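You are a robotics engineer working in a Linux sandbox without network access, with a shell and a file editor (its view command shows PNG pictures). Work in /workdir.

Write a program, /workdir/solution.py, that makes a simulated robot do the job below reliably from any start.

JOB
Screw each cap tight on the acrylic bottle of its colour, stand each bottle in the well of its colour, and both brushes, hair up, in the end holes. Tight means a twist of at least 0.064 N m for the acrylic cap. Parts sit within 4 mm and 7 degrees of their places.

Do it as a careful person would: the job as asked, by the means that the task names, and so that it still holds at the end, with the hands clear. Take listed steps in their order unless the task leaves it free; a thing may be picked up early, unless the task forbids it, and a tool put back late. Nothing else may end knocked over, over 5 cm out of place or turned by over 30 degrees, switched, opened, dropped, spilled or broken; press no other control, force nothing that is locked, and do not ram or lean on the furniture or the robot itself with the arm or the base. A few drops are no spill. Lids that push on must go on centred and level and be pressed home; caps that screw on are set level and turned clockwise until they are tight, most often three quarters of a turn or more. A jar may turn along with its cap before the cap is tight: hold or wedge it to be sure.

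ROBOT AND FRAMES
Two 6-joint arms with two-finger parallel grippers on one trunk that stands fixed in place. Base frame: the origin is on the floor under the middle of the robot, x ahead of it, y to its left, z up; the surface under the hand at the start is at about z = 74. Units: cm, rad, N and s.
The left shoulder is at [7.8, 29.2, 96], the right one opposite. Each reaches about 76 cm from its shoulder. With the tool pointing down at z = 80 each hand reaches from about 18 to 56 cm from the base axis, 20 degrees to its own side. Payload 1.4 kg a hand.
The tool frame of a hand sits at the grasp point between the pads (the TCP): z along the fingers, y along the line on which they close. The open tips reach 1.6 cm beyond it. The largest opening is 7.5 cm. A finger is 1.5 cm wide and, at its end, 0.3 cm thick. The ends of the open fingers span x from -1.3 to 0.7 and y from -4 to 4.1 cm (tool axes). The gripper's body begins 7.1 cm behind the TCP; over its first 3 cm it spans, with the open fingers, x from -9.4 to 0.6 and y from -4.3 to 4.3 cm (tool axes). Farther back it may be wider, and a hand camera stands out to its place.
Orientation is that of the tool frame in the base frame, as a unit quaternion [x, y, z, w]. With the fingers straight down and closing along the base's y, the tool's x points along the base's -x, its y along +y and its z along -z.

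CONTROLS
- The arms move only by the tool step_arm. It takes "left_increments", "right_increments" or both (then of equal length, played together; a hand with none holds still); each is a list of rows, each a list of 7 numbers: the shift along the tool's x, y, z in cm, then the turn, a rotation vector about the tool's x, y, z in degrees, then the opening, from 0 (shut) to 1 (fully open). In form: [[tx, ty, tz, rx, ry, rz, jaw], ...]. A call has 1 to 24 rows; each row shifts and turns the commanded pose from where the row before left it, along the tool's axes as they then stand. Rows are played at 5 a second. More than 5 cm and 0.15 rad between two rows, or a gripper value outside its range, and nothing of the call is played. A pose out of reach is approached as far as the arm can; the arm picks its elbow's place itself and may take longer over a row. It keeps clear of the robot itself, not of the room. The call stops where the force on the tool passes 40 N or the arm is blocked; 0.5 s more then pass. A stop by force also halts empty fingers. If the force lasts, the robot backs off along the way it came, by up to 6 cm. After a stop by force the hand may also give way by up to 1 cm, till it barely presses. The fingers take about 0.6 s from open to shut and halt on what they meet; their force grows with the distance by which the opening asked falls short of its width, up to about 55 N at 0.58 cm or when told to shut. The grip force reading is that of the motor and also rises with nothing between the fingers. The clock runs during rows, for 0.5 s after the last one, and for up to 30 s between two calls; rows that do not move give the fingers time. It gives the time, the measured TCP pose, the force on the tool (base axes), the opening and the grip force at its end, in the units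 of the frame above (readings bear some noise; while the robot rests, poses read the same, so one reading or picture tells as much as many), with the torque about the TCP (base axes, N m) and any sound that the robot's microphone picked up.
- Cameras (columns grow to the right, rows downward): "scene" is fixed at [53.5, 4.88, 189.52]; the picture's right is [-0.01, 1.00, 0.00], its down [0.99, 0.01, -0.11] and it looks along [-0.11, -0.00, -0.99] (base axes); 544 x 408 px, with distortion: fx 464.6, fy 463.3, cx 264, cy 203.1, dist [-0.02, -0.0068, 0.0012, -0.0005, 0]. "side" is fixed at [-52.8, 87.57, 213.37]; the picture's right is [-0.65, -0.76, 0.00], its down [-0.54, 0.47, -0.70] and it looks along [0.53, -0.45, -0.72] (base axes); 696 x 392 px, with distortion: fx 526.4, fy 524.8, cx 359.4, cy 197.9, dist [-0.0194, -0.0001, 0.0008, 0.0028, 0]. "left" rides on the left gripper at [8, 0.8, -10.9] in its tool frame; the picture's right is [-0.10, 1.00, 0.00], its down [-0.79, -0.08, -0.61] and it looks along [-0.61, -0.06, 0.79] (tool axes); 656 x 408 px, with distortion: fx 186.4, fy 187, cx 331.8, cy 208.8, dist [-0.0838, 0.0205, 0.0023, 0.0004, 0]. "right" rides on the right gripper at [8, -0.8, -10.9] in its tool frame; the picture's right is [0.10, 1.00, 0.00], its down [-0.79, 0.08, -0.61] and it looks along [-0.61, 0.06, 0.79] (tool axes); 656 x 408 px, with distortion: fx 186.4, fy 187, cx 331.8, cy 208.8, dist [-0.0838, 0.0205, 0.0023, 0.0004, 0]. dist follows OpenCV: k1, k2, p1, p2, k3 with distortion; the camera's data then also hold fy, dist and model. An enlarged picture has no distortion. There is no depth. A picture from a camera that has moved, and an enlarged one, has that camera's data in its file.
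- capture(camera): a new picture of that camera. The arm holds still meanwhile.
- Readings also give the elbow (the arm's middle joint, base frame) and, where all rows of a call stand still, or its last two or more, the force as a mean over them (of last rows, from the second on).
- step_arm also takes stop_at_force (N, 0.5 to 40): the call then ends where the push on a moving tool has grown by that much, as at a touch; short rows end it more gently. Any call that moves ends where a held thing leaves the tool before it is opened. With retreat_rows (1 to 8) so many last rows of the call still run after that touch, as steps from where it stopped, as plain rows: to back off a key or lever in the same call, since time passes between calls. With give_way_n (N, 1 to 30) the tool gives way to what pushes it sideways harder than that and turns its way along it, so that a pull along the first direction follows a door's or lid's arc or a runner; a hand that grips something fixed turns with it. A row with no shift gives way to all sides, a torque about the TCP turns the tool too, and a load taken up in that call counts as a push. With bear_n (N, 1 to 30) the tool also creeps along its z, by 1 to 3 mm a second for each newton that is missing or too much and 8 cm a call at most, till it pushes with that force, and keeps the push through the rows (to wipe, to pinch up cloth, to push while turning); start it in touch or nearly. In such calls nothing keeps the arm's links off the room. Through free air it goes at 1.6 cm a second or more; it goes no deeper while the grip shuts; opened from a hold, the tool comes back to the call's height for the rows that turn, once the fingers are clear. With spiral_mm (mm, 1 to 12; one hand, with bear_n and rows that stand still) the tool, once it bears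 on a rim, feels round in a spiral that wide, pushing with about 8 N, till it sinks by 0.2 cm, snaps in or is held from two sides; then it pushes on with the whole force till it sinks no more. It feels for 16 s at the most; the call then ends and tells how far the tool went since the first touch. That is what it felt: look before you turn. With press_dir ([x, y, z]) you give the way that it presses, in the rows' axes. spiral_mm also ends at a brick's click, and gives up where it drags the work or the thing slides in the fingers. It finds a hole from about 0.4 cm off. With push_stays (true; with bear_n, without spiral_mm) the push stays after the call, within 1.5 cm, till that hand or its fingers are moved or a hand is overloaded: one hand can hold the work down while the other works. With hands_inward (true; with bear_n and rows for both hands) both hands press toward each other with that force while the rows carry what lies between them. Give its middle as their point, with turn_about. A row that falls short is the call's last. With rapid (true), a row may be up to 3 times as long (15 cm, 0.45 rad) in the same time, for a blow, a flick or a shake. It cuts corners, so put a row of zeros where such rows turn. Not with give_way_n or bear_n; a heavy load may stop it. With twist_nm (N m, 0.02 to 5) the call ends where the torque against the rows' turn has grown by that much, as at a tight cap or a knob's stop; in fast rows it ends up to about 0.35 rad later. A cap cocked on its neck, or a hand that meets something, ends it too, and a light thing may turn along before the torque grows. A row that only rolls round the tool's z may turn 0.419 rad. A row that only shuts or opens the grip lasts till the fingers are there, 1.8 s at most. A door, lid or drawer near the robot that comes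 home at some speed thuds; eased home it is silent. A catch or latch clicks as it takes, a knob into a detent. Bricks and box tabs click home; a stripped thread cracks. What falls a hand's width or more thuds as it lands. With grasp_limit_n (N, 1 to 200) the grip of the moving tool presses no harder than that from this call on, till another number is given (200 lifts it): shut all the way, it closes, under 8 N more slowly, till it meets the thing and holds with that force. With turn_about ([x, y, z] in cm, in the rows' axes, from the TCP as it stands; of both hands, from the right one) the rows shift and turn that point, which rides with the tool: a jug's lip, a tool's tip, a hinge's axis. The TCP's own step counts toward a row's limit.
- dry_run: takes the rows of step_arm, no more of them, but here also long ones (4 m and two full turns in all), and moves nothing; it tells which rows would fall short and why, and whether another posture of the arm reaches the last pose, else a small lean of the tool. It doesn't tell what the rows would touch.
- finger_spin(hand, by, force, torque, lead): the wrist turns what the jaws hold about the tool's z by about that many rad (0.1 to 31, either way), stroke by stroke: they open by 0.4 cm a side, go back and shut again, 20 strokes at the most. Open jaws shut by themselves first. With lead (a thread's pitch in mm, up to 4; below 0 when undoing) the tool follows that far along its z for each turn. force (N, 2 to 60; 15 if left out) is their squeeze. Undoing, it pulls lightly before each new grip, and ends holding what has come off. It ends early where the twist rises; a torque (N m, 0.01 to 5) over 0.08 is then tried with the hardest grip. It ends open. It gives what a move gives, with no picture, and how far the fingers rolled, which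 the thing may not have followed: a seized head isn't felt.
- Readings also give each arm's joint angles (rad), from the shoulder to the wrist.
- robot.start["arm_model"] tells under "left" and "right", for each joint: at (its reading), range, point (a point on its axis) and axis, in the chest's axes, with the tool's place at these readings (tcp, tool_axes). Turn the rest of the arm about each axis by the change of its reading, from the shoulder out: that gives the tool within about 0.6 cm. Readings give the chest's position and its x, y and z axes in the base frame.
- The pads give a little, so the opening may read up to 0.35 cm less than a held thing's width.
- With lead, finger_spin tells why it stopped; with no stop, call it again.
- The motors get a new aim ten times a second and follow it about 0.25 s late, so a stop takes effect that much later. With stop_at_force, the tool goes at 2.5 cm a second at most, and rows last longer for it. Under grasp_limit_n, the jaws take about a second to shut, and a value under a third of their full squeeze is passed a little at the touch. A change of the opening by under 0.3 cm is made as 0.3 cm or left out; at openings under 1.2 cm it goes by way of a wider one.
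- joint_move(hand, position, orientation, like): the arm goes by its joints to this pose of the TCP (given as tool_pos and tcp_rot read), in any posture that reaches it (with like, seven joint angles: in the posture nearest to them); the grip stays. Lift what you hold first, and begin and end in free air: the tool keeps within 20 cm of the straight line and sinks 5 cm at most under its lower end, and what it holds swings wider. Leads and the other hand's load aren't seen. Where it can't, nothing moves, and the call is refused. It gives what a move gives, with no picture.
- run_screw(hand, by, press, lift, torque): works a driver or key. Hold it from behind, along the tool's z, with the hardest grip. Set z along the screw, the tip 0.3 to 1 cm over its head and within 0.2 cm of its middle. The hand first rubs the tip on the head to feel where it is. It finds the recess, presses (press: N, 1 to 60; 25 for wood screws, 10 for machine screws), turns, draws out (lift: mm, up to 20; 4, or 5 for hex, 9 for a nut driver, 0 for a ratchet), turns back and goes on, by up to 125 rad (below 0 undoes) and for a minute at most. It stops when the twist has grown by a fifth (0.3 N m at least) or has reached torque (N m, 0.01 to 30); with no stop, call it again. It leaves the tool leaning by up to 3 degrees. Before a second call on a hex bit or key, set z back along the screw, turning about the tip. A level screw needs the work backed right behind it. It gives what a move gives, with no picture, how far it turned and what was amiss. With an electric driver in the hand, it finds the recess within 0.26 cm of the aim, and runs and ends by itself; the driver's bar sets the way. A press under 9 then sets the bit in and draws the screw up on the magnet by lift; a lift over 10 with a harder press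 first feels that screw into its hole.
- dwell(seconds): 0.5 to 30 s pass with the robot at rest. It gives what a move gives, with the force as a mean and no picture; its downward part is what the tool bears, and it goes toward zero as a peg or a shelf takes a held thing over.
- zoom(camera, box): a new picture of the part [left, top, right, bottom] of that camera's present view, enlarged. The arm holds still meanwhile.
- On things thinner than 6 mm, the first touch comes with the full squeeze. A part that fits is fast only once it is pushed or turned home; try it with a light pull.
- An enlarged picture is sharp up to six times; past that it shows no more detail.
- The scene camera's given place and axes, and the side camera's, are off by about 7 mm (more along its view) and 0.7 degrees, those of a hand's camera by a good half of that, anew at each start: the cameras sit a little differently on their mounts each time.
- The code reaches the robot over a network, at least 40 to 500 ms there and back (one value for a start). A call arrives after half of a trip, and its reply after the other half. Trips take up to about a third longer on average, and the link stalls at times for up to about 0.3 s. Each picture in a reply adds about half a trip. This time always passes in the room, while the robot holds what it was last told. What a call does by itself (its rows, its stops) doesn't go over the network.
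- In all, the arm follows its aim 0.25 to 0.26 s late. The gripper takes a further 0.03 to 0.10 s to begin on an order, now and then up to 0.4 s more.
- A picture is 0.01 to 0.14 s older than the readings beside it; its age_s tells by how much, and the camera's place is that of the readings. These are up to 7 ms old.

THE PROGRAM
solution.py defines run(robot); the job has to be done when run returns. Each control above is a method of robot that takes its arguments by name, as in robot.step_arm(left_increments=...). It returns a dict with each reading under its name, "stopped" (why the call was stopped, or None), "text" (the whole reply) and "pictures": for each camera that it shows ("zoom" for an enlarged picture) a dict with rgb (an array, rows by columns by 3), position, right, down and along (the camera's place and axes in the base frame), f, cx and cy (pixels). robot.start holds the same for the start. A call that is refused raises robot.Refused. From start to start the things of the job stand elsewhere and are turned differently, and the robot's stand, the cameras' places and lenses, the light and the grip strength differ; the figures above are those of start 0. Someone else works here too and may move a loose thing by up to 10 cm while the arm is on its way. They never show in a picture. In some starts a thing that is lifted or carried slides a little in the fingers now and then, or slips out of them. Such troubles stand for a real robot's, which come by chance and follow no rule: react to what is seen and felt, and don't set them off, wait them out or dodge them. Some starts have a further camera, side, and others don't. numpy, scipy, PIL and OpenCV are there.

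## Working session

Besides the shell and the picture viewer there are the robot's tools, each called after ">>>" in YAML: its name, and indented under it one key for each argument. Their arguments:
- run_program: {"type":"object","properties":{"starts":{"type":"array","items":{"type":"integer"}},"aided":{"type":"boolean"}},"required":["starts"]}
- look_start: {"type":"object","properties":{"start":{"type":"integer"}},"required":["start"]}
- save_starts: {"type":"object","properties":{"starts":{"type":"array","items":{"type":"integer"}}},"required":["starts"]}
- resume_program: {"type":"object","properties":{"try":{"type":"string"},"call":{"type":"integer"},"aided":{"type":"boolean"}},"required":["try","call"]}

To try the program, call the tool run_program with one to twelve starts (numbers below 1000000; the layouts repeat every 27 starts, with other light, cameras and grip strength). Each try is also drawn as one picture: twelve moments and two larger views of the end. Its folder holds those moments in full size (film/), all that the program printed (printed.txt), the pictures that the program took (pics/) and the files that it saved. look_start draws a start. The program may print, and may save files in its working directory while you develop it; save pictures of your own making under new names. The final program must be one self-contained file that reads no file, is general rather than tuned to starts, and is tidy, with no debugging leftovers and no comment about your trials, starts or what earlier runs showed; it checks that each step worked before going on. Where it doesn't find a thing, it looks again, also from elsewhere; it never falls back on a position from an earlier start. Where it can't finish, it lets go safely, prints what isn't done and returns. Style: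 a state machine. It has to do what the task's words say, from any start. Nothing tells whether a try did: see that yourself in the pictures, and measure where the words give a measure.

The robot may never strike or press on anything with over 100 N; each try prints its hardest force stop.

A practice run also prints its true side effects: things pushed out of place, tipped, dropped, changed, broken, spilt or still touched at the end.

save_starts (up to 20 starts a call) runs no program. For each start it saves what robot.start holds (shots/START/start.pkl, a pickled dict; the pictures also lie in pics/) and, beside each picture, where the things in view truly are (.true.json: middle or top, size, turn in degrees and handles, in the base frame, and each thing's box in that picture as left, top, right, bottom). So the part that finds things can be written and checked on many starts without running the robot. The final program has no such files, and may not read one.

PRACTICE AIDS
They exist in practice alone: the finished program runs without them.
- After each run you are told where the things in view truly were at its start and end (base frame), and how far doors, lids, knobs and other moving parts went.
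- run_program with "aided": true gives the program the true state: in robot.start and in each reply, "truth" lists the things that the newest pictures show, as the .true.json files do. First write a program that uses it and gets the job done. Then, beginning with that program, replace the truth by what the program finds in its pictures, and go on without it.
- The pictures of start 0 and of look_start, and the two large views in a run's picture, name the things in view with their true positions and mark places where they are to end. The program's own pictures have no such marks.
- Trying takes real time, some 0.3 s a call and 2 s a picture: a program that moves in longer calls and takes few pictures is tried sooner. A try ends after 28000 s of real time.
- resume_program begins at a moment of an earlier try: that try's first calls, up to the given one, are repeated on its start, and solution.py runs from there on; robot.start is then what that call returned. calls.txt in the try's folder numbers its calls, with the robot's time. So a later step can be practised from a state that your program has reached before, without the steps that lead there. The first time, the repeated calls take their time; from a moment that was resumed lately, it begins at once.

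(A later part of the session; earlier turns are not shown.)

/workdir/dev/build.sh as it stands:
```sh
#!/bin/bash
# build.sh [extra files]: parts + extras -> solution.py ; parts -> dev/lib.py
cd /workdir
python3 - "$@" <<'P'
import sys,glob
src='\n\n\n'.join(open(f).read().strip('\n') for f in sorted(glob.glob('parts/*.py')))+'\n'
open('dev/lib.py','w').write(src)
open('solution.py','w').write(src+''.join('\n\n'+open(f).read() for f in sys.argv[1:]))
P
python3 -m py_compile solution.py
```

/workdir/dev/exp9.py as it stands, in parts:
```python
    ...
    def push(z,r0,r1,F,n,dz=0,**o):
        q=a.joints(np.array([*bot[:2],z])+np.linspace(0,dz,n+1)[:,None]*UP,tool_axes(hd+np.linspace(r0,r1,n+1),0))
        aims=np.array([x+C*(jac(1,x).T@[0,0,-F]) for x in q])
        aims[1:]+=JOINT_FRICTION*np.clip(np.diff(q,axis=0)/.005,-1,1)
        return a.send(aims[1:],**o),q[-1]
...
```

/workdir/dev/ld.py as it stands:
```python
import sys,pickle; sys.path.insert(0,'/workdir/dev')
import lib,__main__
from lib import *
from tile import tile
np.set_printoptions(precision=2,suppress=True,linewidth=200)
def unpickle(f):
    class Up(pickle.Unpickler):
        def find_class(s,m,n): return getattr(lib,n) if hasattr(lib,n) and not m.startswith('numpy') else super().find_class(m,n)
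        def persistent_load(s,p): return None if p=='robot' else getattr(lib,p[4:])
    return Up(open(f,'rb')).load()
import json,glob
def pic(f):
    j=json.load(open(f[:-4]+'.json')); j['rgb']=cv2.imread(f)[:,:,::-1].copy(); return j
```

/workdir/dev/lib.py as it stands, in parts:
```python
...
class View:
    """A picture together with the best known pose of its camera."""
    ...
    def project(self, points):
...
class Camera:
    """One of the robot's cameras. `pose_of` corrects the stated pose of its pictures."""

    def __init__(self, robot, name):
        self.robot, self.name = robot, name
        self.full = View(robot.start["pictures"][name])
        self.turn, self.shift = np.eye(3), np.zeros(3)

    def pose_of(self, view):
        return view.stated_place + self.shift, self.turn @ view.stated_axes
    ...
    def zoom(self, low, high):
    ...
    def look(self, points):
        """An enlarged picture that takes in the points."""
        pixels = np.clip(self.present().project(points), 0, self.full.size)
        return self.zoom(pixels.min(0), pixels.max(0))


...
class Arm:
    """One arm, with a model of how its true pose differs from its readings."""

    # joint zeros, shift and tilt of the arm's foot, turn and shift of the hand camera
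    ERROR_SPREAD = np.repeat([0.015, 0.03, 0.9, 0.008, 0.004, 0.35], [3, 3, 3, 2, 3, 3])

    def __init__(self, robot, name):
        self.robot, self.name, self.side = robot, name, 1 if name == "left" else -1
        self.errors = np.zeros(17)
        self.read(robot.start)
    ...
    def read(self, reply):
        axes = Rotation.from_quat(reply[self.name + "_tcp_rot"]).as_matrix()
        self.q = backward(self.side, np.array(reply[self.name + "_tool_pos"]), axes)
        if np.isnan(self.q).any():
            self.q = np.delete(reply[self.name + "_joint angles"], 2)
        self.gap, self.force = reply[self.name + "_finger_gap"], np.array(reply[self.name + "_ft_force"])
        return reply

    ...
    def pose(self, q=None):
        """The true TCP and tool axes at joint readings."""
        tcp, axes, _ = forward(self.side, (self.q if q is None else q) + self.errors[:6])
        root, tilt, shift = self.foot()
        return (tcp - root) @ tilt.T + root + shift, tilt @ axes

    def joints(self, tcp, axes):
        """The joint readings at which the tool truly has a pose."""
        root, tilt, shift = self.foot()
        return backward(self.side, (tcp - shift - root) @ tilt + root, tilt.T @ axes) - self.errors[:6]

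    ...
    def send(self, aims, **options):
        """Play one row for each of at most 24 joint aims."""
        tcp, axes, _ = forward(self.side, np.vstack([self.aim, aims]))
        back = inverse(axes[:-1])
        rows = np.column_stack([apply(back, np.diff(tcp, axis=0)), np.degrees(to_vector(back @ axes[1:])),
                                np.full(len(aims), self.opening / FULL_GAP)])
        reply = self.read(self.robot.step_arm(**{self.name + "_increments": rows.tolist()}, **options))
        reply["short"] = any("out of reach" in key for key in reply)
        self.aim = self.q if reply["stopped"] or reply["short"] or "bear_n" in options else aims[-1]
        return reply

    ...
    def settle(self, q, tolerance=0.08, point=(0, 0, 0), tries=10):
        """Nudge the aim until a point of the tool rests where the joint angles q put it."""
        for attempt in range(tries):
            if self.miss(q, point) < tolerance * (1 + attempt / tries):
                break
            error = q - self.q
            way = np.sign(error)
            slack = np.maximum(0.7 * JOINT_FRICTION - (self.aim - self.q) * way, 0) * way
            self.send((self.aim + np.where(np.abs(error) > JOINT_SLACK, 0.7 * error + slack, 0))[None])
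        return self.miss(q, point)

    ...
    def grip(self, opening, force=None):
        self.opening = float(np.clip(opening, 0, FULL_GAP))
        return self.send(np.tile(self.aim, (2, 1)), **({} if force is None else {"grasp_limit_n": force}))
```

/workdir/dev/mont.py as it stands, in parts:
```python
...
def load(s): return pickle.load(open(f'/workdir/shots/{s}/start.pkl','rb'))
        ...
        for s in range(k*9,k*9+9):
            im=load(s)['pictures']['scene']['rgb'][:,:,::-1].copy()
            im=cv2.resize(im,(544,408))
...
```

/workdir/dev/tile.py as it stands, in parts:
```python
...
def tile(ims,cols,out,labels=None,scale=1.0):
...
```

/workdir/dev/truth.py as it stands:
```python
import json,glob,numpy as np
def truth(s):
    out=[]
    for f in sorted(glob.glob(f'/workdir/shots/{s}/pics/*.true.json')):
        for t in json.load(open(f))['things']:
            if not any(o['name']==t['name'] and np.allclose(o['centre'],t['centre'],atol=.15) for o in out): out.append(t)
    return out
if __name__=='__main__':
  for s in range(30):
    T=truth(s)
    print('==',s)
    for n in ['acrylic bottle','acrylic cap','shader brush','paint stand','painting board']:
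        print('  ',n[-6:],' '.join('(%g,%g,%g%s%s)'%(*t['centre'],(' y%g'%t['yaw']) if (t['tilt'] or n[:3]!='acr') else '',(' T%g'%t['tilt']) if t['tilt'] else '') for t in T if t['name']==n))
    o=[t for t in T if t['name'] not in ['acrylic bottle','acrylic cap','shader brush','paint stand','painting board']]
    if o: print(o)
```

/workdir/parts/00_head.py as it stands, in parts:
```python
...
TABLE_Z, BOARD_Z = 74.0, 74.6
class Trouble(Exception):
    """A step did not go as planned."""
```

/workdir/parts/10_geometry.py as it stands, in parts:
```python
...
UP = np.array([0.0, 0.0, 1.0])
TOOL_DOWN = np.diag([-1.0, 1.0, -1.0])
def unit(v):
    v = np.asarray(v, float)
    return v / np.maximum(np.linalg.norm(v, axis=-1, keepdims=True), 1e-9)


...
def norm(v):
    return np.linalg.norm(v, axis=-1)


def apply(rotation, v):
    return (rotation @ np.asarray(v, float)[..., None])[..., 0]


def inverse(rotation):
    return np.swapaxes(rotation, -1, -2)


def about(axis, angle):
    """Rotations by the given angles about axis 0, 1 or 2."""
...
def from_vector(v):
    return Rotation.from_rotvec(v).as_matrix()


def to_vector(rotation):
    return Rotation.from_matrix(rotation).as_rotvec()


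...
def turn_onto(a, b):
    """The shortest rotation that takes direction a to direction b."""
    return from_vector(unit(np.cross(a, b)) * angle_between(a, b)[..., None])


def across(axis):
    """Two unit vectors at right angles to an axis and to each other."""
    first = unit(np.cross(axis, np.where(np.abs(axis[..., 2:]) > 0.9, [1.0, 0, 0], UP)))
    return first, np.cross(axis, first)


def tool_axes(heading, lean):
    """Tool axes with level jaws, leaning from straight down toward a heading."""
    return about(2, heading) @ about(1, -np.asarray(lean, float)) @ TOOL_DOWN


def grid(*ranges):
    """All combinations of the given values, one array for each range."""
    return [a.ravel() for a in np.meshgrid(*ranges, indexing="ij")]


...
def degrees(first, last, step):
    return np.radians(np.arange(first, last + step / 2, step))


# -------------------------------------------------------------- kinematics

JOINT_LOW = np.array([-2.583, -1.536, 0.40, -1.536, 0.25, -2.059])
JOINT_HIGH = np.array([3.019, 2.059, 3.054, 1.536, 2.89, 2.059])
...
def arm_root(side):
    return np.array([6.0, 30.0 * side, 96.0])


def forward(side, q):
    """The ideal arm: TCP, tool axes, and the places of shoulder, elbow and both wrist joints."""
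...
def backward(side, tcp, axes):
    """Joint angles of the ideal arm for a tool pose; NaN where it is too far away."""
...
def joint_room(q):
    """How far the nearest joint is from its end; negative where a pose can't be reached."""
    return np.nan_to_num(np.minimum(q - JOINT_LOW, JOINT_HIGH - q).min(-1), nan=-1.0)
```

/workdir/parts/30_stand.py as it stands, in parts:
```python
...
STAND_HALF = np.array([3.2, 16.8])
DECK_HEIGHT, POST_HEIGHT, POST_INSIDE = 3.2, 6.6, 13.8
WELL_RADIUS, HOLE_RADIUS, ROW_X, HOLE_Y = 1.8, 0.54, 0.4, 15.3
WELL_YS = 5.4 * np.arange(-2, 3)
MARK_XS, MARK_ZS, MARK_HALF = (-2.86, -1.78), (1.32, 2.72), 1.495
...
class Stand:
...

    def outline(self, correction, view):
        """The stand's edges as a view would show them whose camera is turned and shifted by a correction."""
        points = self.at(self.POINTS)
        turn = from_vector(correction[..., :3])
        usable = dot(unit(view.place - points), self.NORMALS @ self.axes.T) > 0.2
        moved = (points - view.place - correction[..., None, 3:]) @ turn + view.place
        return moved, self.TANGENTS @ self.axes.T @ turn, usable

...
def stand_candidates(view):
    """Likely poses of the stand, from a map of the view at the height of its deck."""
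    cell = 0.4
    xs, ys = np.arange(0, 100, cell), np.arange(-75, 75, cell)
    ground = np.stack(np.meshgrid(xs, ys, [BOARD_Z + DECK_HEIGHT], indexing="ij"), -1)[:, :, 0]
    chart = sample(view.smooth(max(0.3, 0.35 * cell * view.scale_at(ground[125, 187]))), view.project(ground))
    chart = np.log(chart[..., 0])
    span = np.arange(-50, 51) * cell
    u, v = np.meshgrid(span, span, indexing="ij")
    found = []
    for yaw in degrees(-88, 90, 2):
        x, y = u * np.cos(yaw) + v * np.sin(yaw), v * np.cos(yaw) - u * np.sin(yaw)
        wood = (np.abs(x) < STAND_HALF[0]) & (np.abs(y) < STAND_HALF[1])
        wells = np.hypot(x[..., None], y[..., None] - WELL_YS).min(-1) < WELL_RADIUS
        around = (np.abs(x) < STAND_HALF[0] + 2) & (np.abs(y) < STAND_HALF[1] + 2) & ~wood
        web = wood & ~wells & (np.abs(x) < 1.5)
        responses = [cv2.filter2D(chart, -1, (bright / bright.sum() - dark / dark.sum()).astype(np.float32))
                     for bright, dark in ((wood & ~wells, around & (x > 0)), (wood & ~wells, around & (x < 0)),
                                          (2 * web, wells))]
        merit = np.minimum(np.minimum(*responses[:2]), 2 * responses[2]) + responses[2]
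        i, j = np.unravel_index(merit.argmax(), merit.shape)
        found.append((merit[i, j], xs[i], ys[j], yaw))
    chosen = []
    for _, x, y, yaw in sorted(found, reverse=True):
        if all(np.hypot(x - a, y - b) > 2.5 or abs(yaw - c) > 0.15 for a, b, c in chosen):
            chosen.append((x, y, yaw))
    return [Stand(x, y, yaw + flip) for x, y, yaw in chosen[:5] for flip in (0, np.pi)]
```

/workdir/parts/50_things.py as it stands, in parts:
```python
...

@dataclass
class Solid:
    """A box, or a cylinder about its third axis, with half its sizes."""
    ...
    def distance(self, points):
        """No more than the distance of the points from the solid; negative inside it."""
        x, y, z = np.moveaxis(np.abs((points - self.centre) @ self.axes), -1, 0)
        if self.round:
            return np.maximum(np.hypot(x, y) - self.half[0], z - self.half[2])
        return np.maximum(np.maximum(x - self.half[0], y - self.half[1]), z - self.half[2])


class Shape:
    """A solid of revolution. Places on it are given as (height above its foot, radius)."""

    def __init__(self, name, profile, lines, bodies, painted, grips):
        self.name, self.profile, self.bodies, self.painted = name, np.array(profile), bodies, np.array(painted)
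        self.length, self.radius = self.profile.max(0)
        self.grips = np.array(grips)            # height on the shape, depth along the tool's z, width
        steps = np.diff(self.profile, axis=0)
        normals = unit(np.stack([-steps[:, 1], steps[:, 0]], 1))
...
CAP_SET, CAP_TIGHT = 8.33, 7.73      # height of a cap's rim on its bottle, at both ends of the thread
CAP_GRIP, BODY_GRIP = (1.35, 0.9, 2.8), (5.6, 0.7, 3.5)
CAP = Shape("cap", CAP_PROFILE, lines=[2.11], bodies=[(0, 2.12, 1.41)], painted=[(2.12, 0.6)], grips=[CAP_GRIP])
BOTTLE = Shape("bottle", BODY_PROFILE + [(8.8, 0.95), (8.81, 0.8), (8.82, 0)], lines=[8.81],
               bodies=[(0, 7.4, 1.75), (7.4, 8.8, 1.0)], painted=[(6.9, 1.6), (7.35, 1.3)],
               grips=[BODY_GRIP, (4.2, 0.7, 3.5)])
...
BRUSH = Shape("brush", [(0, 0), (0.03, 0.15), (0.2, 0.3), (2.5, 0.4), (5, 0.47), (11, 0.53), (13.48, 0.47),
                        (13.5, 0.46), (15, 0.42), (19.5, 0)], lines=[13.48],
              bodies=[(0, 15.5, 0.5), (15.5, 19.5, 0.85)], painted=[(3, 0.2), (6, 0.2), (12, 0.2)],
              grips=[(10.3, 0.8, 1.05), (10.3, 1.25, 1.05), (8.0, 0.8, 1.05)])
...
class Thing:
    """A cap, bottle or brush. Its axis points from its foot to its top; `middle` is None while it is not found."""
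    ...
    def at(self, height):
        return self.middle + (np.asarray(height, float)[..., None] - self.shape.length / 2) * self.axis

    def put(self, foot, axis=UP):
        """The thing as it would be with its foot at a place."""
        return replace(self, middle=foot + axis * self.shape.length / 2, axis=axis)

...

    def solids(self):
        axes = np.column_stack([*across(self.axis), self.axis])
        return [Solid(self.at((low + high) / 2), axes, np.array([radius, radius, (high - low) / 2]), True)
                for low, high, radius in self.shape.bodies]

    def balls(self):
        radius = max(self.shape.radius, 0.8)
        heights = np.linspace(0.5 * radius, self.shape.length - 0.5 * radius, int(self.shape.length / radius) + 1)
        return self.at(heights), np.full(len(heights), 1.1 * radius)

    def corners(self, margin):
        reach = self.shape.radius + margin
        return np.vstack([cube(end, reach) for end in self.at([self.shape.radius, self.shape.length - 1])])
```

```bash
cd /workdir; cat > parts/40_arm.py <<'E'
# -------------------------------------------------------------------- arms

FULL_GAP = 7.5
JOINT_FRICTION = np.array([0.002, 0.004, 0.002, 0.009, 0.008, 0.010])    # rad by which a joint trails its aim
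JOINT_SLACK = np.array([0.001, 0.0015, 0.002, 0.003, 0.003, 0.005])      # rad that count as arrived
JOINT_STIFFNESS = np.array([320, 320, 320, 25, 25, 25]) * 100.0          # N cm / rad

# A finger in tool axes, level by level: z, its edge toward -x, its thickness.
FINGER = np.array([(1.6, -0.6, 0.3), (0.9, -1.2, 0.47), (0.1, -1.9, 0.66), (-0.9, -2.8, 0.9), (-2.2, -4.0, 1.5),
                   (-3.8, -5.5, 2.3), (-5.1, -9.6, 2.8)])
FINGER_FRONT = 0.65
FINGER_BALLS = np.array([(x, way * thick / 2, z - 0.3 * thick, thick / 2) for z, back, thick in FINGER
                         for x in np.linspace(back + thick / 2, FINGER_FRONT - thick / 2,
                                              int((FINGER_FRONT - back) / (0.5 + thick / 2)) + 2)
                         for way in (-1, 1)])
HAND_BALLS = np.array([(x, y, -7.3, 1.8) for x in (-8.3, -5.7, -3.1, -0.5) for y in (-3.3, -1.1, 1.1, 3.3)]
                      + [(-4.4, 0, -10.5, 3.6), (-8.3, 0, -9.6, 2.2), (-4.4, 0, -13.5, 3.6), (-4.4, 0, -16.6, 4.6),
                         (0.5, 0, -12.3, 1.6), (3, 0, -12.3, 1.6), (5.5, 0, -12.3, 1.6), (8.7, 0, -11.8, 2.9)])


class Camera:
    """One of the robot's cameras. `pose_of` corrects the stated pose of its pictures."""

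    def __init__(self, robot, name):
        self.robot, self.name = robot, name
        self.full = View(robot.start["pictures"][name])
        self.turn, self.shift = np.eye(3), np.zeros(3)

    def pose_of(self, view):
        return view.stated_place + self.shift, self.turn @ view.stated_axes

    def adopt(self, view):
        self.turn, self.shift = view.axes @ view.stated_axes.T, view.place - view.stated_place

    def look(self, points):
        """An enlarged picture that takes in the points."""
        self.full.place, self.full.axes = self.pose_of(self.full)
        size = self.full.size
        pixels = np.clip(self.full.project(points), 0, size)
        half = np.maximum(np.ptp(pixels, axis=0) / size, 1 / 6).max() * size / 2
        middle = np.clip((pixels.min(0) + pixels.max(0)) / 2, half, size - half)
        box = [int(round(v)) for v in np.concatenate([middle - half, middle + half])]
        view = View(self.robot.zoom(camera=self.name, box=box)["pictures"]["zoom"])
        view.place, view.axes = self.pose_of(view)
        return view


class HandCamera(Camera):
    def __init__(self, robot, arm):
        super().__init__(robot, arm.name)
        self.arm = arm
        tcp, axes, _ = forward(arm.side, arm.q)
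        self.mount_place, self.mount_axes = (self.full.place - tcp) @ axes, axes.T @ self.full.axes

    def joints_of(self, view):
        axes = view.stated_axes @ self.mount_axes.T
        return backward(self.arm.side, view.stated_place - axes @ self.mount_place, axes)

    def pose_at(self, q):
        tcp, axes = self.arm.pose(q)
        errors = self.arm.errors
        return (tcp + apply(axes, self.mount_place + errors[14:17]),
                axes @ from_vector(errors[11:14]) @ self.mount_axes)

    def pose_of(self, view):
        return self.pose_at(self.arm.q if view is self.full else self.joints_of(view))

    def look(self, points):
        """As for any camera, but with the arm at rest and the hand's own fingers masked."""
        self.arm.rest()
        view = super().look(points)
        tcp, axes = self.arm.pose()
        mask = np.zeros(view.rgb.shape[:2], np.uint8)
        finger = np.array([(x, self.arm.gap / 2 + y, z + 0.05) for z, back, thick in FINGER
                           for x in (back - 0.1, FINGER_FRONT + 0.1) for y in (-0.05, thick + 0.15)])
        palm = np.stack(grid([-9.6, 0.8], [-6, 6], [-5.6, -8]), 1)
        for part in (finger, finger * [1, -1, 1], palm):
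            pixels = np.clip(view.project(tcp + part @ axes.T), -2e4, 2e4).astype(np.int32)
            cv2.fillConvexPoly(mask, cv2.convexHull(pixels), 1)
        view.hidden = mask.astype(np.float32)
        return view


class Arm:
    """One arm, with a model of how its true pose differs from its readings."""

    # joint zeros, shift and tilt of the arm's foot, turn and shift of the hand camera
    ERROR_SPREAD = np.repeat([0.015, 0.03, 0.9, 0.008, 0.004, 0.35], [3, 3, 3, 2, 3, 3])

    def __init__(self, robot, name):
        self.robot, self.name, self.side = robot, name, 1 if name == "left" else -1
        self.errors = np.zeros(17)
        self.read(robot.start)
        self.aim, self.opening = self.q, self.gap
        self.load = None                # what the hand holds, in tool axes
        self.moving, self.parked = False, False
        self.camera = HandCamera(robot, self)

    def read(self, reply):
        axes = Rotation.from_quat(reply[self.name + "_tcp_rot"]).as_matrix()
        self.q = backward(self.side, np.array(reply[self.name + "_tool_pos"]), axes)
        if np.isnan(self.q).any():
            self.q = np.delete(reply[self.name + "_joint angles"], 2)
        self.gap, self.force = reply[self.name + "_finger_gap"], np.array(reply[self.name + "_ft_force"])
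        return reply

    def foot(self):
        return arm_root(self.side), from_vector(np.append(self.errors[9:11], 0)), self.errors[6:9]

    def pose(self, q=None):
        """The true TCP and tool axes at joint readings."""
        tcp, axes, _ = forward(self.side, (self.q if q is None else q) + self.errors[:6])
        root, tilt, shift = self.foot()
        return (tcp - root) @ tilt.T + root + shift, tilt @ axes

    def joints(self, tcp, axes):
        """The joint readings at which the tool truly has a pose."""
        root, tilt, shift = self.foot()
        return backward(self.side, (tcp - shift - root) @ tilt + root, tilt.T @ axes) - self.errors[:6]

    def balls(self, q, gap, load=None):
        """Centres and radii of balls that cover the hand, its load and the forearm."""
        fingers = FINGER_BALLS + np.sign(FINGER_BALLS) * [0, gap / 2, 0, 0]
        parts = np.vstack([fingers, HAND_BALLS] + ([] if load is None else [np.column_stack(load.balls())]))
        tcp, axes = self.pose(q)
        _, elbow, pitch, _ = (joint[..., None, :] for joint in forward(self.side, q)[2])
        forearm = pitch + np.linspace(0, 1, 6)[:, None] * (elbow - pitch)
        return (np.concatenate([tcp[..., None, :] + parts[:, :3] @ inverse(axes), forearm], -2),
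                np.append(parts[:, 3], np.full(6, 5.0)))

    def calibrate(self, views):
        """Fit the error model to views whose true camera poses are known; gives the misfit, 1 being usual."""
        q = np.array([self.camera.joints_of(v) for v in views])
        places, axes = np.array([v.place for v in views]), np.array([v.axes for v in views])

        def misfit(errors):
            self.errors = errors
            place, turned = self.camera.pose_at(q)
            return np.concatenate([(place - places).ravel() / 0.06, to_vector(turned @ inverse(axes)).ravel() / 0.0025,
                                   errors / self.ERROR_SPREAD])

        result = least_squares(misfit, self.errors, x_scale=self.ERROR_SPREAD, loss="soft_l1", f_scale=2.5)
        self.errors = result.x
        return np.sqrt(np.mean(result.fun[:6 * len(views)] ** 2))

    def anchor(self):
        """Set the commanded pose, which steps are counted from, to where the arm is."""
        self.aim = np.clip(self.q, JOINT_LOW + 0.01, JOINT_HIGH - 0.01)
        tcp, axes, _ = forward(self.side, self.aim)
        self.read(self.robot.joint_move(
            hand=self.name, position=tcp.tolist(), orientation=Rotation.from_matrix(axes).as_quat().tolist(),
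            like=np.insert(self.aim, 2, 0).tolist()))

    def rest(self):
        if self.moving:
            self.read(self.robot.dwell(seconds=0.5))
        self.moving = False

    def send(self, aims, **options):
        """Play one row for each of at most 24 joint aims. Gives the reason if the call ended early."""
        tcp, axes, _ = forward(self.side, np.vstack([self.aim, aims]))
        back = inverse(axes[:-1])
        rows = np.column_stack([apply(back, np.diff(tcp, axis=0)), np.degrees(to_vector(back @ axes[1:])),
                                np.full(len(aims), self.opening / FULL_GAP)])
        reply = self.read(self.robot.step_arm(**{self.name + "_increments": rows.tolist()}, **options))
        self.moving, self.parked = np.abs(rows[-2:, :6]).max() > 0, False
        stopped = reply["stopped"] or next((key for key in reply if "out of reach" in key), None)
        self.aim = self.q if stopped else aims[-1]
        return stopped

    def aims_along(self, path, stride, push):
        """Aims for a path of joint angles, set ahead by the joints' friction and by their give under a push."""
        path = np.vstack([self.q, path])
        tcp, axes, _ = forward(self.side, path)
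        cost = np.maximum(norm(np.diff(tcp, axis=0)) / stride,
                          norm(to_vector(inverse(axes[:-1]) @ axes[1:])) / min(0.11, 0.06 * stride))
        progress = np.concatenate([[0], np.cumsum(cost + 1e-6)])
        stations = np.linspace(0, progress[-1], int(progress[-1]) + 2)
        points = np.stack([np.interp(stations, progress, column) for column in path.T], 1)
        lead, aims = np.clip(self.aim - self.q, -JOINT_FRICTION, JOINT_FRICTION), []
        for before, point in zip(points, points[1:]):
            keen = np.minimum(np.abs(point - before) / (0.5 * JOINT_SLACK), 1)
            lead = lead + keen * (JOINT_FRICTION * np.sign(point - before) - lead)
            aims.append(point + lead + self.give(point, push))
        return np.array(aims)

    def give(self, q, push):
        """How far the joints yield when the TCP pushes straight down with a force."""
        heights = forward(self.side, q + np.vstack([np.zeros(6), 1e-5 * np.eye(6)]))[0][:, 2]
        return -push * (heights[1:] - heights[0]) / 1e-5 / JOINT_STIFFNESS

    def follow(self, path, stride=3.0, push=0.0):
        aims = self.aims_along(path, stride, push)
        aims = np.vstack([aims, np.tile(aims[-1], (2, 1))])
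        for part in np.array_split(aims, (len(aims) - 1) // 24 + 1):
            stopped = self.send(part)
            if stopped:
                raise Trouble(f"the {self.name} arm was stopped: {stopped}")

    def glide(self, tcp, axes, stride=1.0, push=0.0):
        """Move straight to a pose; gives its joint angles."""
        first, turned = self.pose()
        parts = np.linspace(0, 1, 9)[1:, None]
        path = self.joints(first + parts * (tcp - first), from_vector(parts * to_vector(axes @ turned.T)) @ turned)
        if joint_room(path).min() < 0:
            raise Trouble(f"the {self.name} arm can't reach that far")
        self.follow(path, stride, push)
        return path[-1]

    def settle(self, q, tolerance, point, tries=8):
        """Nudge the aim until a point of the tool rests where the joint angles q put it."""
        for attempt in range(tries):
            if self.miss(q, point) < tolerance * (1 + attempt / tries):
                break
            error = np.clip(q - self.q, -0.03, 0.03)
            way = np.sign(error)
            slack = np.maximum(0.7 * JOINT_FRICTION - (self.aim - self.q) * way, 0) * way
            self.send(np.tile(self.aim + np.where(np.abs(error) > JOINT_SLACK, 0.7 * error + slack, 0), (3, 1)))

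    def miss(self, q, point):
        tcp, axes = self.pose(np.array([self.q, q]))
        shift = np.diff(tcp + apply(axes, point), axis=0)[0]
        return norm(shift * [1, 1, 0.5]) + max(0, 5 * norm(to_vector(axes[0] @ axes[1].T)) - 0.07)

    def grip(self, opening, force=None):
        self.opening = float(np.clip(opening, 0, FULL_GAP))
        self.send(np.tile(self.aim, (2, 1)), **({} if force is None else {"grasp_limit_n": force}))
E
cat > parts/60_scene.py <<'E'
# ------------------------------------------------------------------- scene

BOARD_HALF, BOARD_OFFSET = np.array([16.5, 40.0, 0.3]), -4.6
CEILING = 86.0                          # above all that stands on the board, except for the brushes
EVERYWHERE = np.array([300.0, 300.0, 50.0])


class Scene:
    """What is known of the workplace."""

    def __init__(self, arms):
        self.arms, self.stand, self.board, self.rests = arms, None, None, []
        self.caps = [Thing(CAP, paint) for paint in range(5)]
        self.bottles = [Thing(BOTTLE, paint) for paint in range(5)]
        self.brushes = [Thing(BRUSH), Thing(BRUSH)]

    def things(self):
        """A cap that is on its bottle counts as part of it."""
        loose = [cap for cap, bottle in zip(self.caps, self.bottles) if bottle.shape is BOTTLE]
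        return self.bottles + self.brushes + loose

    def lay_board(self):
        self.board = Solid(self.stand.at([BOARD_OFFSET, 0, -BOARD_HALF[2]]), self.stand.axes, BOARD_HALF)

    def on_board(self, x, y, z):
        return self.board.centre * [1, 1, 0] + np.stack(grid(x, y, z), 1) @ self.board.axes.T

    def inside_board(self, points):
        """How far points lie inside the board's rim."""
        return (BOARD_HALF - np.abs((points - self.board.centre) @ self.board.axes))[..., :2].min(-1)

    def support(self, points):
        return np.where(self.inside_board(points) > 0, BOARD_Z, TABLE_Z)

    def solids(self, without=()):
        """All that stands on the table."""
        found = [Solid(np.array([0, 0, TABLE_Z - EVERYWHERE[2]]), np.eye(3), EVERYWHERE)] + self.rests
        if self.stand is not None:
            found += [self.board] + self.stand.solids()
        for thing in self.things():
            if thing.middle is not None and thing not in without:
                found += thing.solids()
        return found

    def backdrop(self):
        """The space behind the board, where a leaflet or anything else may stand."""
        if self.board is None:
            return Solid(np.array([100.0, 0, 75]), np.eye(3), np.array([50.0, 150, 30]))
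        axes = self.board.axes @ about(1, 0.35)
        foot = self.on_board(BOARD_HALF[0] + 1.8, 0, TABLE_Z)[0]
        return Solid(foot + axes @ [40, 0, 14], axes, np.array([40.0, 150, 15]))

    def obstacles(self, arm, without=()):
        """All that an arm has to keep clear of, the robot included."""
        q = backward(arm.side, np.array([25.0, 15 * arm.side, 80]), TOOL_DOWN)
        shift = arm.pose(q)[0] - forward(arm.side, q)[0]
        robot = [Solid(np.array([3.5, 0, 81]) + shift, np.eye(3), np.array([11.9, 44, 3.4]))]
        robot += [Solid(arm_root(side) + shift, np.eye(3), np.array([5.5, 5.5, 16]), True) for side in (-1, 1)]
        return self.solids(without) + robot + [self.backdrop()] + self.other_arms(arm)

    def other_arms(self, arm):
        return [Solid(centre, np.eye(3), np.full(3, radius), True)
                for other in self.arms if other is not arm and not other.parked
                for centre, radius in zip(*other.balls(other.q, other.gap)) if radius > 0.4]


def ceiling(height):
    return Solid(np.array([0, 0, height - EVERYWHERE[2]]), np.eye(3), EVERYWHERE)


def clearance(arm, q, gap, solids, load=None):
    """For each set of joint angles, how near the arm comes to the solids; 2 stands for anything more."""
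    centres, radii = arm.balls(q, gap, load)
    radii = np.broadcast_to(radii, centres.shape[:-1])
    lowest, gaps = centres[..., 2] - radii, np.full(radii.shape, 2.0)
    for solid in solids:
        near = lowest < solid.centre[2] + np.abs(solid.axes[2]) @ solid.half + 2
        gaps[near] = np.minimum(gaps[near], solid.distance(centres[near]) - radii[near])
    return gaps.min(-1)


def ray_points(points, eye):
    """Points on the way from each of the points to the eye."""
    steps = np.minimum(0.3 * 1.3 ** np.arange(20), 0.9 * norm(eye - points)[..., None])
    return points[..., None, :] + steps[..., None] * unit(eye - points)[..., None, :]


def in_sight(points, eye, solids):
    rays = ray_points(points, eye)
    return np.all([solid.distance(rays).min(-1) > -0.03 for solid in solids], axis=0)
E
cat > parts/70_planning.py <<'E'
# ---------------------------------------------------------------- planning

BACK_OFF, HOVER = 3.2, 1.6              # cm before a grasp, and above a place
JAW_ROOM, RELEASE_ROOM = 1.6, 0.9       # cm by which the jaws are wider than a thing, before and after holding it
LEAST_ROOM, LEAST_CLEARANCE = 0.06, 0.15
AZIMUTHS = degrees(0, 345, 15)
TURNING_STEP = np.radians(10)


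@dataclass
class Transfer:
    """One way to take a thing to a goal."""
    arm: Arm
    thing: Thing
    goal: Thing
    held: Thing                         # the thing in tool axes
    width: float
    pick: np.ndarray                    # joint angles at the grasp
    cost: float


def frame_of(axis):
    return np.stack([*across(axis), axis], -1)


def holds_of(thing):
    """Ways in which a thing can lie between the jaws: (the thing in tool axes, its width there)."""
    return [(replace(thing, middle=[0, 0, depth] + (thing.shape.length / 2 - height) * axis, axis=axis), width)
            for height, depth, width in thing.shape.grips
            for axis in about(1, degrees(-170, 180, 10)) @ -UP]


def pose_to_hold(thing, held, axes):
    """The tool pose nearest to the given axes at which what is held coincides with a thing."""
    axes = turn_onto(axes @ held.axis, thing.axis) @ axes
    return thing.middle - axes @ held.middle, axes


def best_poses(arm, thing, holds, spare, solids, lift):
    """For each hold, the cost and the joint angles of the best way to have the hand on a thing."""
    frames = frame_of(np.array([held.axis for held, _ in holds]))
    axes = frame_of(thing.axis) @ about(2, AZIMUTHS) @ inverse(frames)[:, None]
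    tcp = thing.middle - apply(axes, np.array([held.middle for held, _ in holds])[:, None])
    q = arm.joints(np.stack([tcp, tcp - BACK_OFF * axes[..., 2], tcp + lift * UP]), axes)
    room, lean = joint_room(q).min(0), np.arccos(np.clip(-axes[..., 2, 2], -1, 1))
    widths = np.array([width for _, width in holds])[:, None]
    clear = np.zeros(room.shape)
    for width in np.unique(widths):
        trial = (room > LEAST_ROOM) & (lean < 1.6) & (widths == width)
        clear[trial] = clearance(arm, q[:, trial], width + spare, solids + thing.solids()).min(0)
    cost = (3 * np.maximum(0.3 - room, 0) + 0.7 * np.maximum(1.0 - clear, 0) + 0.25 * lean + 0.3 * lean ** 2
            + 0.06 * np.abs(q[0, ..., 5]) + 0.1 * np.abs(q[0, ..., 4] - np.pi / 2))
    cost = np.where(clear > LEAST_CLEARANCE, cost, np.inf)
    best = np.arange(len(holds)), cost.argmin(1)
    return cost[best], q[0][best]


def turning_arc(scene, arm, bottle, without):
    """Joint angles for the longest clockwise stroke round the cap of a bottle; None if there is little room."""
    outward = np.arctan2(*(bottle.middle - arm_root(arm.side))[1::-1])
    height, depth, width = CAP_GRIP
    axes = tool_axes(outward - TURNING_STEP * np.arange(-12, 13), 0.0)
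    q = arm.joints(bottle.at(CAP_TIGHT + height + depth + np.array([[0], [BACK_OFF]])), axes)
    free = joint_room(q).min(0) > 0.1
    free[free] = clearance(arm, q[0, free], width + JAW_ROOM, scene.obstacles(arm, without)) > 0.4
    runs = np.split(np.arange(len(free)), np.flatnonzero(np.diff(free)) + 1)
    longest = max(runs, key=lambda run: free[run].sum())
    return axes[longest[:21]] if free[longest].sum() >= 13 else None


class Planner:
    """Plans the moves of one thing, with everything else staying where it is."""

    def __init__(self, scene, thing):
        self.scene, self.thing, self.holds = scene, thing, holds_of(thing)
        self.known = {}

    def poses(self, arm, placed, spare):
        if (arm, placed, spare) not in self.known:
            solids = self.scene.obstacles(arm, [self.thing])
            self.known[arm, placed, spare] = best_poses(arm, placed, self.holds, spare, solids, 4.5)
        return self.known[arm, placed, spare]

    def direct(self, start, goal):
        """The best single transfer, or None."""
        options = []
        for arm in self.scene.arms:
            costs, picks = self.poses(arm, start, JAW_ROOM)
            if np.isfinite(costs).any():
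                costs = costs + self.poses(arm, goal, RELEASE_ROOM)[0] + 0.001 * np.arange(len(costs))
                best = costs.argmin()
                options.append(Transfer(arm, self.thing, goal, *self.holds[best], picks[best], costs[best]))
        return min((option for option in options if np.isfinite(option.cost)), key=lambda o: o.cost, default=None)

    def spots(self, toward, count=24):
        """Free places on the board for the thing, the handiest on its way toward a point first."""
        feet = self.scene.on_board(np.arange(-13, 14, 2.0), np.arange(-36, 37, 2.0), BOARD_Z)
        solids = [solid for solid in self.scene.solids([self.thing]) if solid.half.max() < 30]
        room = np.min([solid.distance(feet + height * UP) for solid in solids for height in (0.5, 1.6)], axis=0)
        reach = [norm((feet - arm_root(side))[:, :2]) for side in (np.sign(self.thing.middle[1]), np.sign(toward[1]))]
        cost = (0.5 * np.maximum(7 - room, 0) + 0.3 * np.maximum(7 - self.scene.inside_board(feet), 0)
                + sum(0.15 * np.maximum(r - 42, 0) + 0.3 * np.maximum(26 - r, 0) for r in reach)
                + 0.3 * np.maximum(25 - feet[:, 0], 0) + 0.015 * (norm(feet - toward) + norm(feet - self.thing.middle)))
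        chosen = []
        for foot in feet[np.argsort(cost)][room[np.argsort(cost)] > 3.4]:
            if all(norm(foot - other) > 3.5 for other in chosen):
                chosen.append(foot)
        return chosen[:count]

    def to_spot(self, toward, suits):
        """A transfer that stands the thing on a free place which suits, or else one that turns it part way."""
        for foot in self.spots(toward):
            goal = self.thing.put(foot)
            first = self.direct(self.thing, goal)
            if first and suits(goal):
                return first
        if self.thing.tilt() < 1:
            return None
        for foot in self.spots(toward, 4):
            for axis in about(2, AZIMUTHS[::3]) @ [1.0, 0, 0]:
                goal = replace(self.thing, middle=foot + self.thing.shape.radius * UP, axis=axis)
                first = self.direct(self.thing, goal)
                if first and min(s.distance(goal.balls()[0]).min() for s in self.scene.solids([self.thing])) > 0.4 \
                        and self.direct(goal, self.thing.put(foot)):
                    return first
        return None

    def to_goal(self, goal, limit):
        """The next transfer toward a goal: straight there if that costs under the limit, else by a free place."""
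        straight = self.direct(self.thing, goal)
        if straight and straight.cost < limit:
            return straight
        limit = min(limit, straight.cost - 0.4) if straight else np.inf

        def suits(between):
            second = self.direct(between, goal)
            return second and second.cost < limit

        return self.to_spot(goal.middle, suits) or straight


def rise(arm, q, height):
    """Joint angles up from q until hand and load are above a height, giving way where the reach ends."""
    tcp, axes = arm.pose(q)
    centres, radii = arm.balls(q, arm.opening, arm.load)
    lift = max(height - (centres[:, 2] - radii).min(), 0)
    shifts = np.array(sorted(np.arange(-10, 16, 0.5), key=abs))[:, None] * unit((arm_root(arm.side) - tcp) * [1, 1, 0])
    options = arm.joints(tcp + np.linspace(0, lift, int(lift) + 2)[:, None, None] * UP + shifts, axes)
    fits = joint_room(options) > min(LEAST_ROOM, joint_room(q) - 0.005)
    return options[np.arange(len(options)), fits.argmax(1)] if fits.any(1).all() else None


def route(scene, arm, goal, without=()):
    """A path of joint angles to a goal: up, over everything, and down."""
    solids = scene.obstacles(arm, without)
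    allowed = min(clearance(arm, np.array([arm.q, goal]), arm.opening, solids, arm.load).min() - 0.1, 0.2)
    for extra in (0, 2, 5, 9, 13):
        up, down = rise(arm, arm.q, CEILING + extra), rise(arm, goal, CEILING + extra)
        if up is None or down is None or \
                clearance(arm, np.vstack([up, down]), arm.opening, solids, arm.load).min() < allowed:
            continue
        tucked = [np.append(q[0], TUCKED + [-0.02 * extra, 0, 0, 0, 0]) for q in (up[-1], down[-1])]
        for stations in ([up[-1], down[-1]], [up[-1], (tucked[0] + tucked[1]) / 2, down[-1]],
                         [up[-1], *tucked, down[-1]]):
            over = np.vstack([np.linspace(a, b, 30) for a, b in zip(stations, stations[1:])])
            clear = clearance(arm, over, arm.opening, solids + [ceiling(CEILING - 1.5)], arm.load)
            if clear.min() > min(1.0, clear[0] - 0.05, clear[-1] - 0.05):
                return np.vstack([up, over, down[::-1]])
    raise Trouble(f"no free way for the {arm.name} arm")


TUCKED = backward(1, arm_root(1) + [25, 0, 4], TOOL_DOWN)[1:]


def parking(arm):
    return np.append(-np.pi / 2, TUCKED)


def viewpoints(scene, arm, target, distances, rng):
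    """Joint angles, and the camera's places, at which a hand camera has a target in the clear part of its view."""
    count = 2500
    axes = tool_axes(rng.uniform(-2.2, 2.2, count), rng.uniform(-0.35, 1.2, count))
    axes = axes @ about(0, rng.uniform(-0.45, 0.45, count))
    eyes = target - axes @ unit([-0.2, 0, 1]) * rng.uniform(*distances, (count, 1))
    q = arm.joints(eyes - axes @ arm.camera.mount_place, axes)
    usable = np.flatnonzero((joint_room(q) > 0.15) & (unit(eyes - target)[:, 2] > 0.4))[:500]
    usable = usable[clearance(arm, q[usable], FULL_GAP, scene.obstacles(arm) + [ceiling(CEILING)]) > 1.5]
    return q[usable], eyes[usable]
E
python3 - <<'E'
p='/workdir/parts/30_stand.py'; s=open(p).read()
s=s.replace('''    def outline(self, correction, view):''','''    def solids(self):
        side, end = STAND_HALF
        posts = [([0, way * (POST_INSIDE + end) / 2, POST_HEIGHT / 2], [side, (end - POST_INSIDE) / 2, POST_HEIGHT / 2])
                 for way in (-1, 1)]
        return [Solid(self.at(centre), self.axes, np.array(half))
                for centre, half in posts + [([0, 0, DECK_HEIGHT / 2], [side, end, DECK_HEIGHT / 2])]]

    def wells(self):
        return self.at(np.stack(grid(ROW_X, WELL_YS, WELL_FLOOR), 1))

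    def holes(self):
        return self.at(np.stack(grid(ROW_X, [-HOLE_Y, HOLE_Y], HOLE_FLOOR), 1))

    def outline(self, correction, view):''')
s=s.replace("WELL_YS = 5.4","WELL_FLOOR, HOLE_FLOOR = 0.6, 0.6\nWELL_YS = 5.4")
s=s.replace("    return [Stand(x, y, yaw + flip) for x, y, yaw in chosen[:5] for flip in (0, np.pi)]","    return [Stand(*pose) for pose in chosen[:4]]")
open(p,'w').write(s)
t='/workdir/parts/50_things.py'; s=open(t).read()
i=s.index('@dataclass\nclass Solid'); j=s.index('class Shape')
solid=s[i:j]; open(t,'w').write(s[:i]+s[j:])
g='/workdir/parts/10_geometry.py'; s=open(g).read()
s=s.replace('# -------------------------------------------------------------- kinematics',solid+'# -------------------------------------------------------------- kinematics'); open(g,'w').write(s)
E
dev/build.sh
cat >> dev/ld.py <<'E'
from mont import load
from truth import truth
class FakeRobot:
    def __init__(s,st): s.start=st
def axis_of(t):
    y,k=np.radians(t['yaw']),np.radians(t['tilt']); return about(2,y)@about(0,k)@UP
def true_scene(s,T=None):
    T=T or truth(s); r=FakeRobot(load(s%27 if s>39 else s)); arms=[Arm(r,h) for h in('left','right')]; sc=Scene(arms)
    S=[t for t in T if t['name']=='paint stand'][0]; sc.stand=Stand(*S['centre'][:2],np.radians(S['yaw']+90)); sc.lay_board()
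    for name,L in (('acrylic bottle',sc.bottles[::-1]),('acrylic cap',sc.caps[::-1]),('shader brush',sc.brushes)):
        for t,th in zip([t for t in T if t['name']==name],L): th.middle=np.array(t['centre'],float); th.axis=axis_of(t)
    return sc
E
python3 - <<'E'
import sys; sys.path.insert(0,'/workdir/dev')
from ld import *
print(len(FINGER_BALLS),TUCKED)
D=unpickle('/workdir/dev/close0.pkl')
print(D[21][0],axis_of(D[21][0]),D[9][0],axis_of(D[9][0]),axis_of(D[15][0]))
for s in (1,4,8):
  for t in truth(s):
    if t['name']=='acrylic cap' and t['tilt']: print(s,t['centre'],t['yaw'],t['tilt'])
E
```

```text
68 [0.08 1.66 1.4  1.57 0.  ]
{'name': 'acrylic cap', 'centre': [60.1, 22.9, 75.5], 'size': [2.8, 2.8, 2.1], 'yaw': 9.0, 'tilt': 22, 'foot_top_z': [73.9, 77.0], 'box': [347, 238, 357, 249]} [ 0.06 -0.37  0.93] {'name': 'acrylic bottle', 'centre': [39.6, 49.9, 75.7], 'size': [3.5, 3.5, 8.8], 'yaw': 176.0, 'tilt': 90, 'foot_top_z': [73.5, 77.8], 'box': [446, 163, 491, 180]} [0.07 1.   0.  ] [-0.02 -1.    0.  ]
1 [60.0, 1.3, 75.5] -79.0 26
1 [26.0, -0.1, 75.5] 169.0 26
4 [55.0, 26.3, 75.5] -22.0 25
4 [20.5, -18.6, 75.4] -142.0 16
4 [21.0, 8.9, 75.5] -61.0 23
8 [30.6, -1.9, 75.4] 4.0 18
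8 [47.9, -32.6, 75.5] 33.0 22
8 [31.0, 12.3, 75.5] -162.0 25
```

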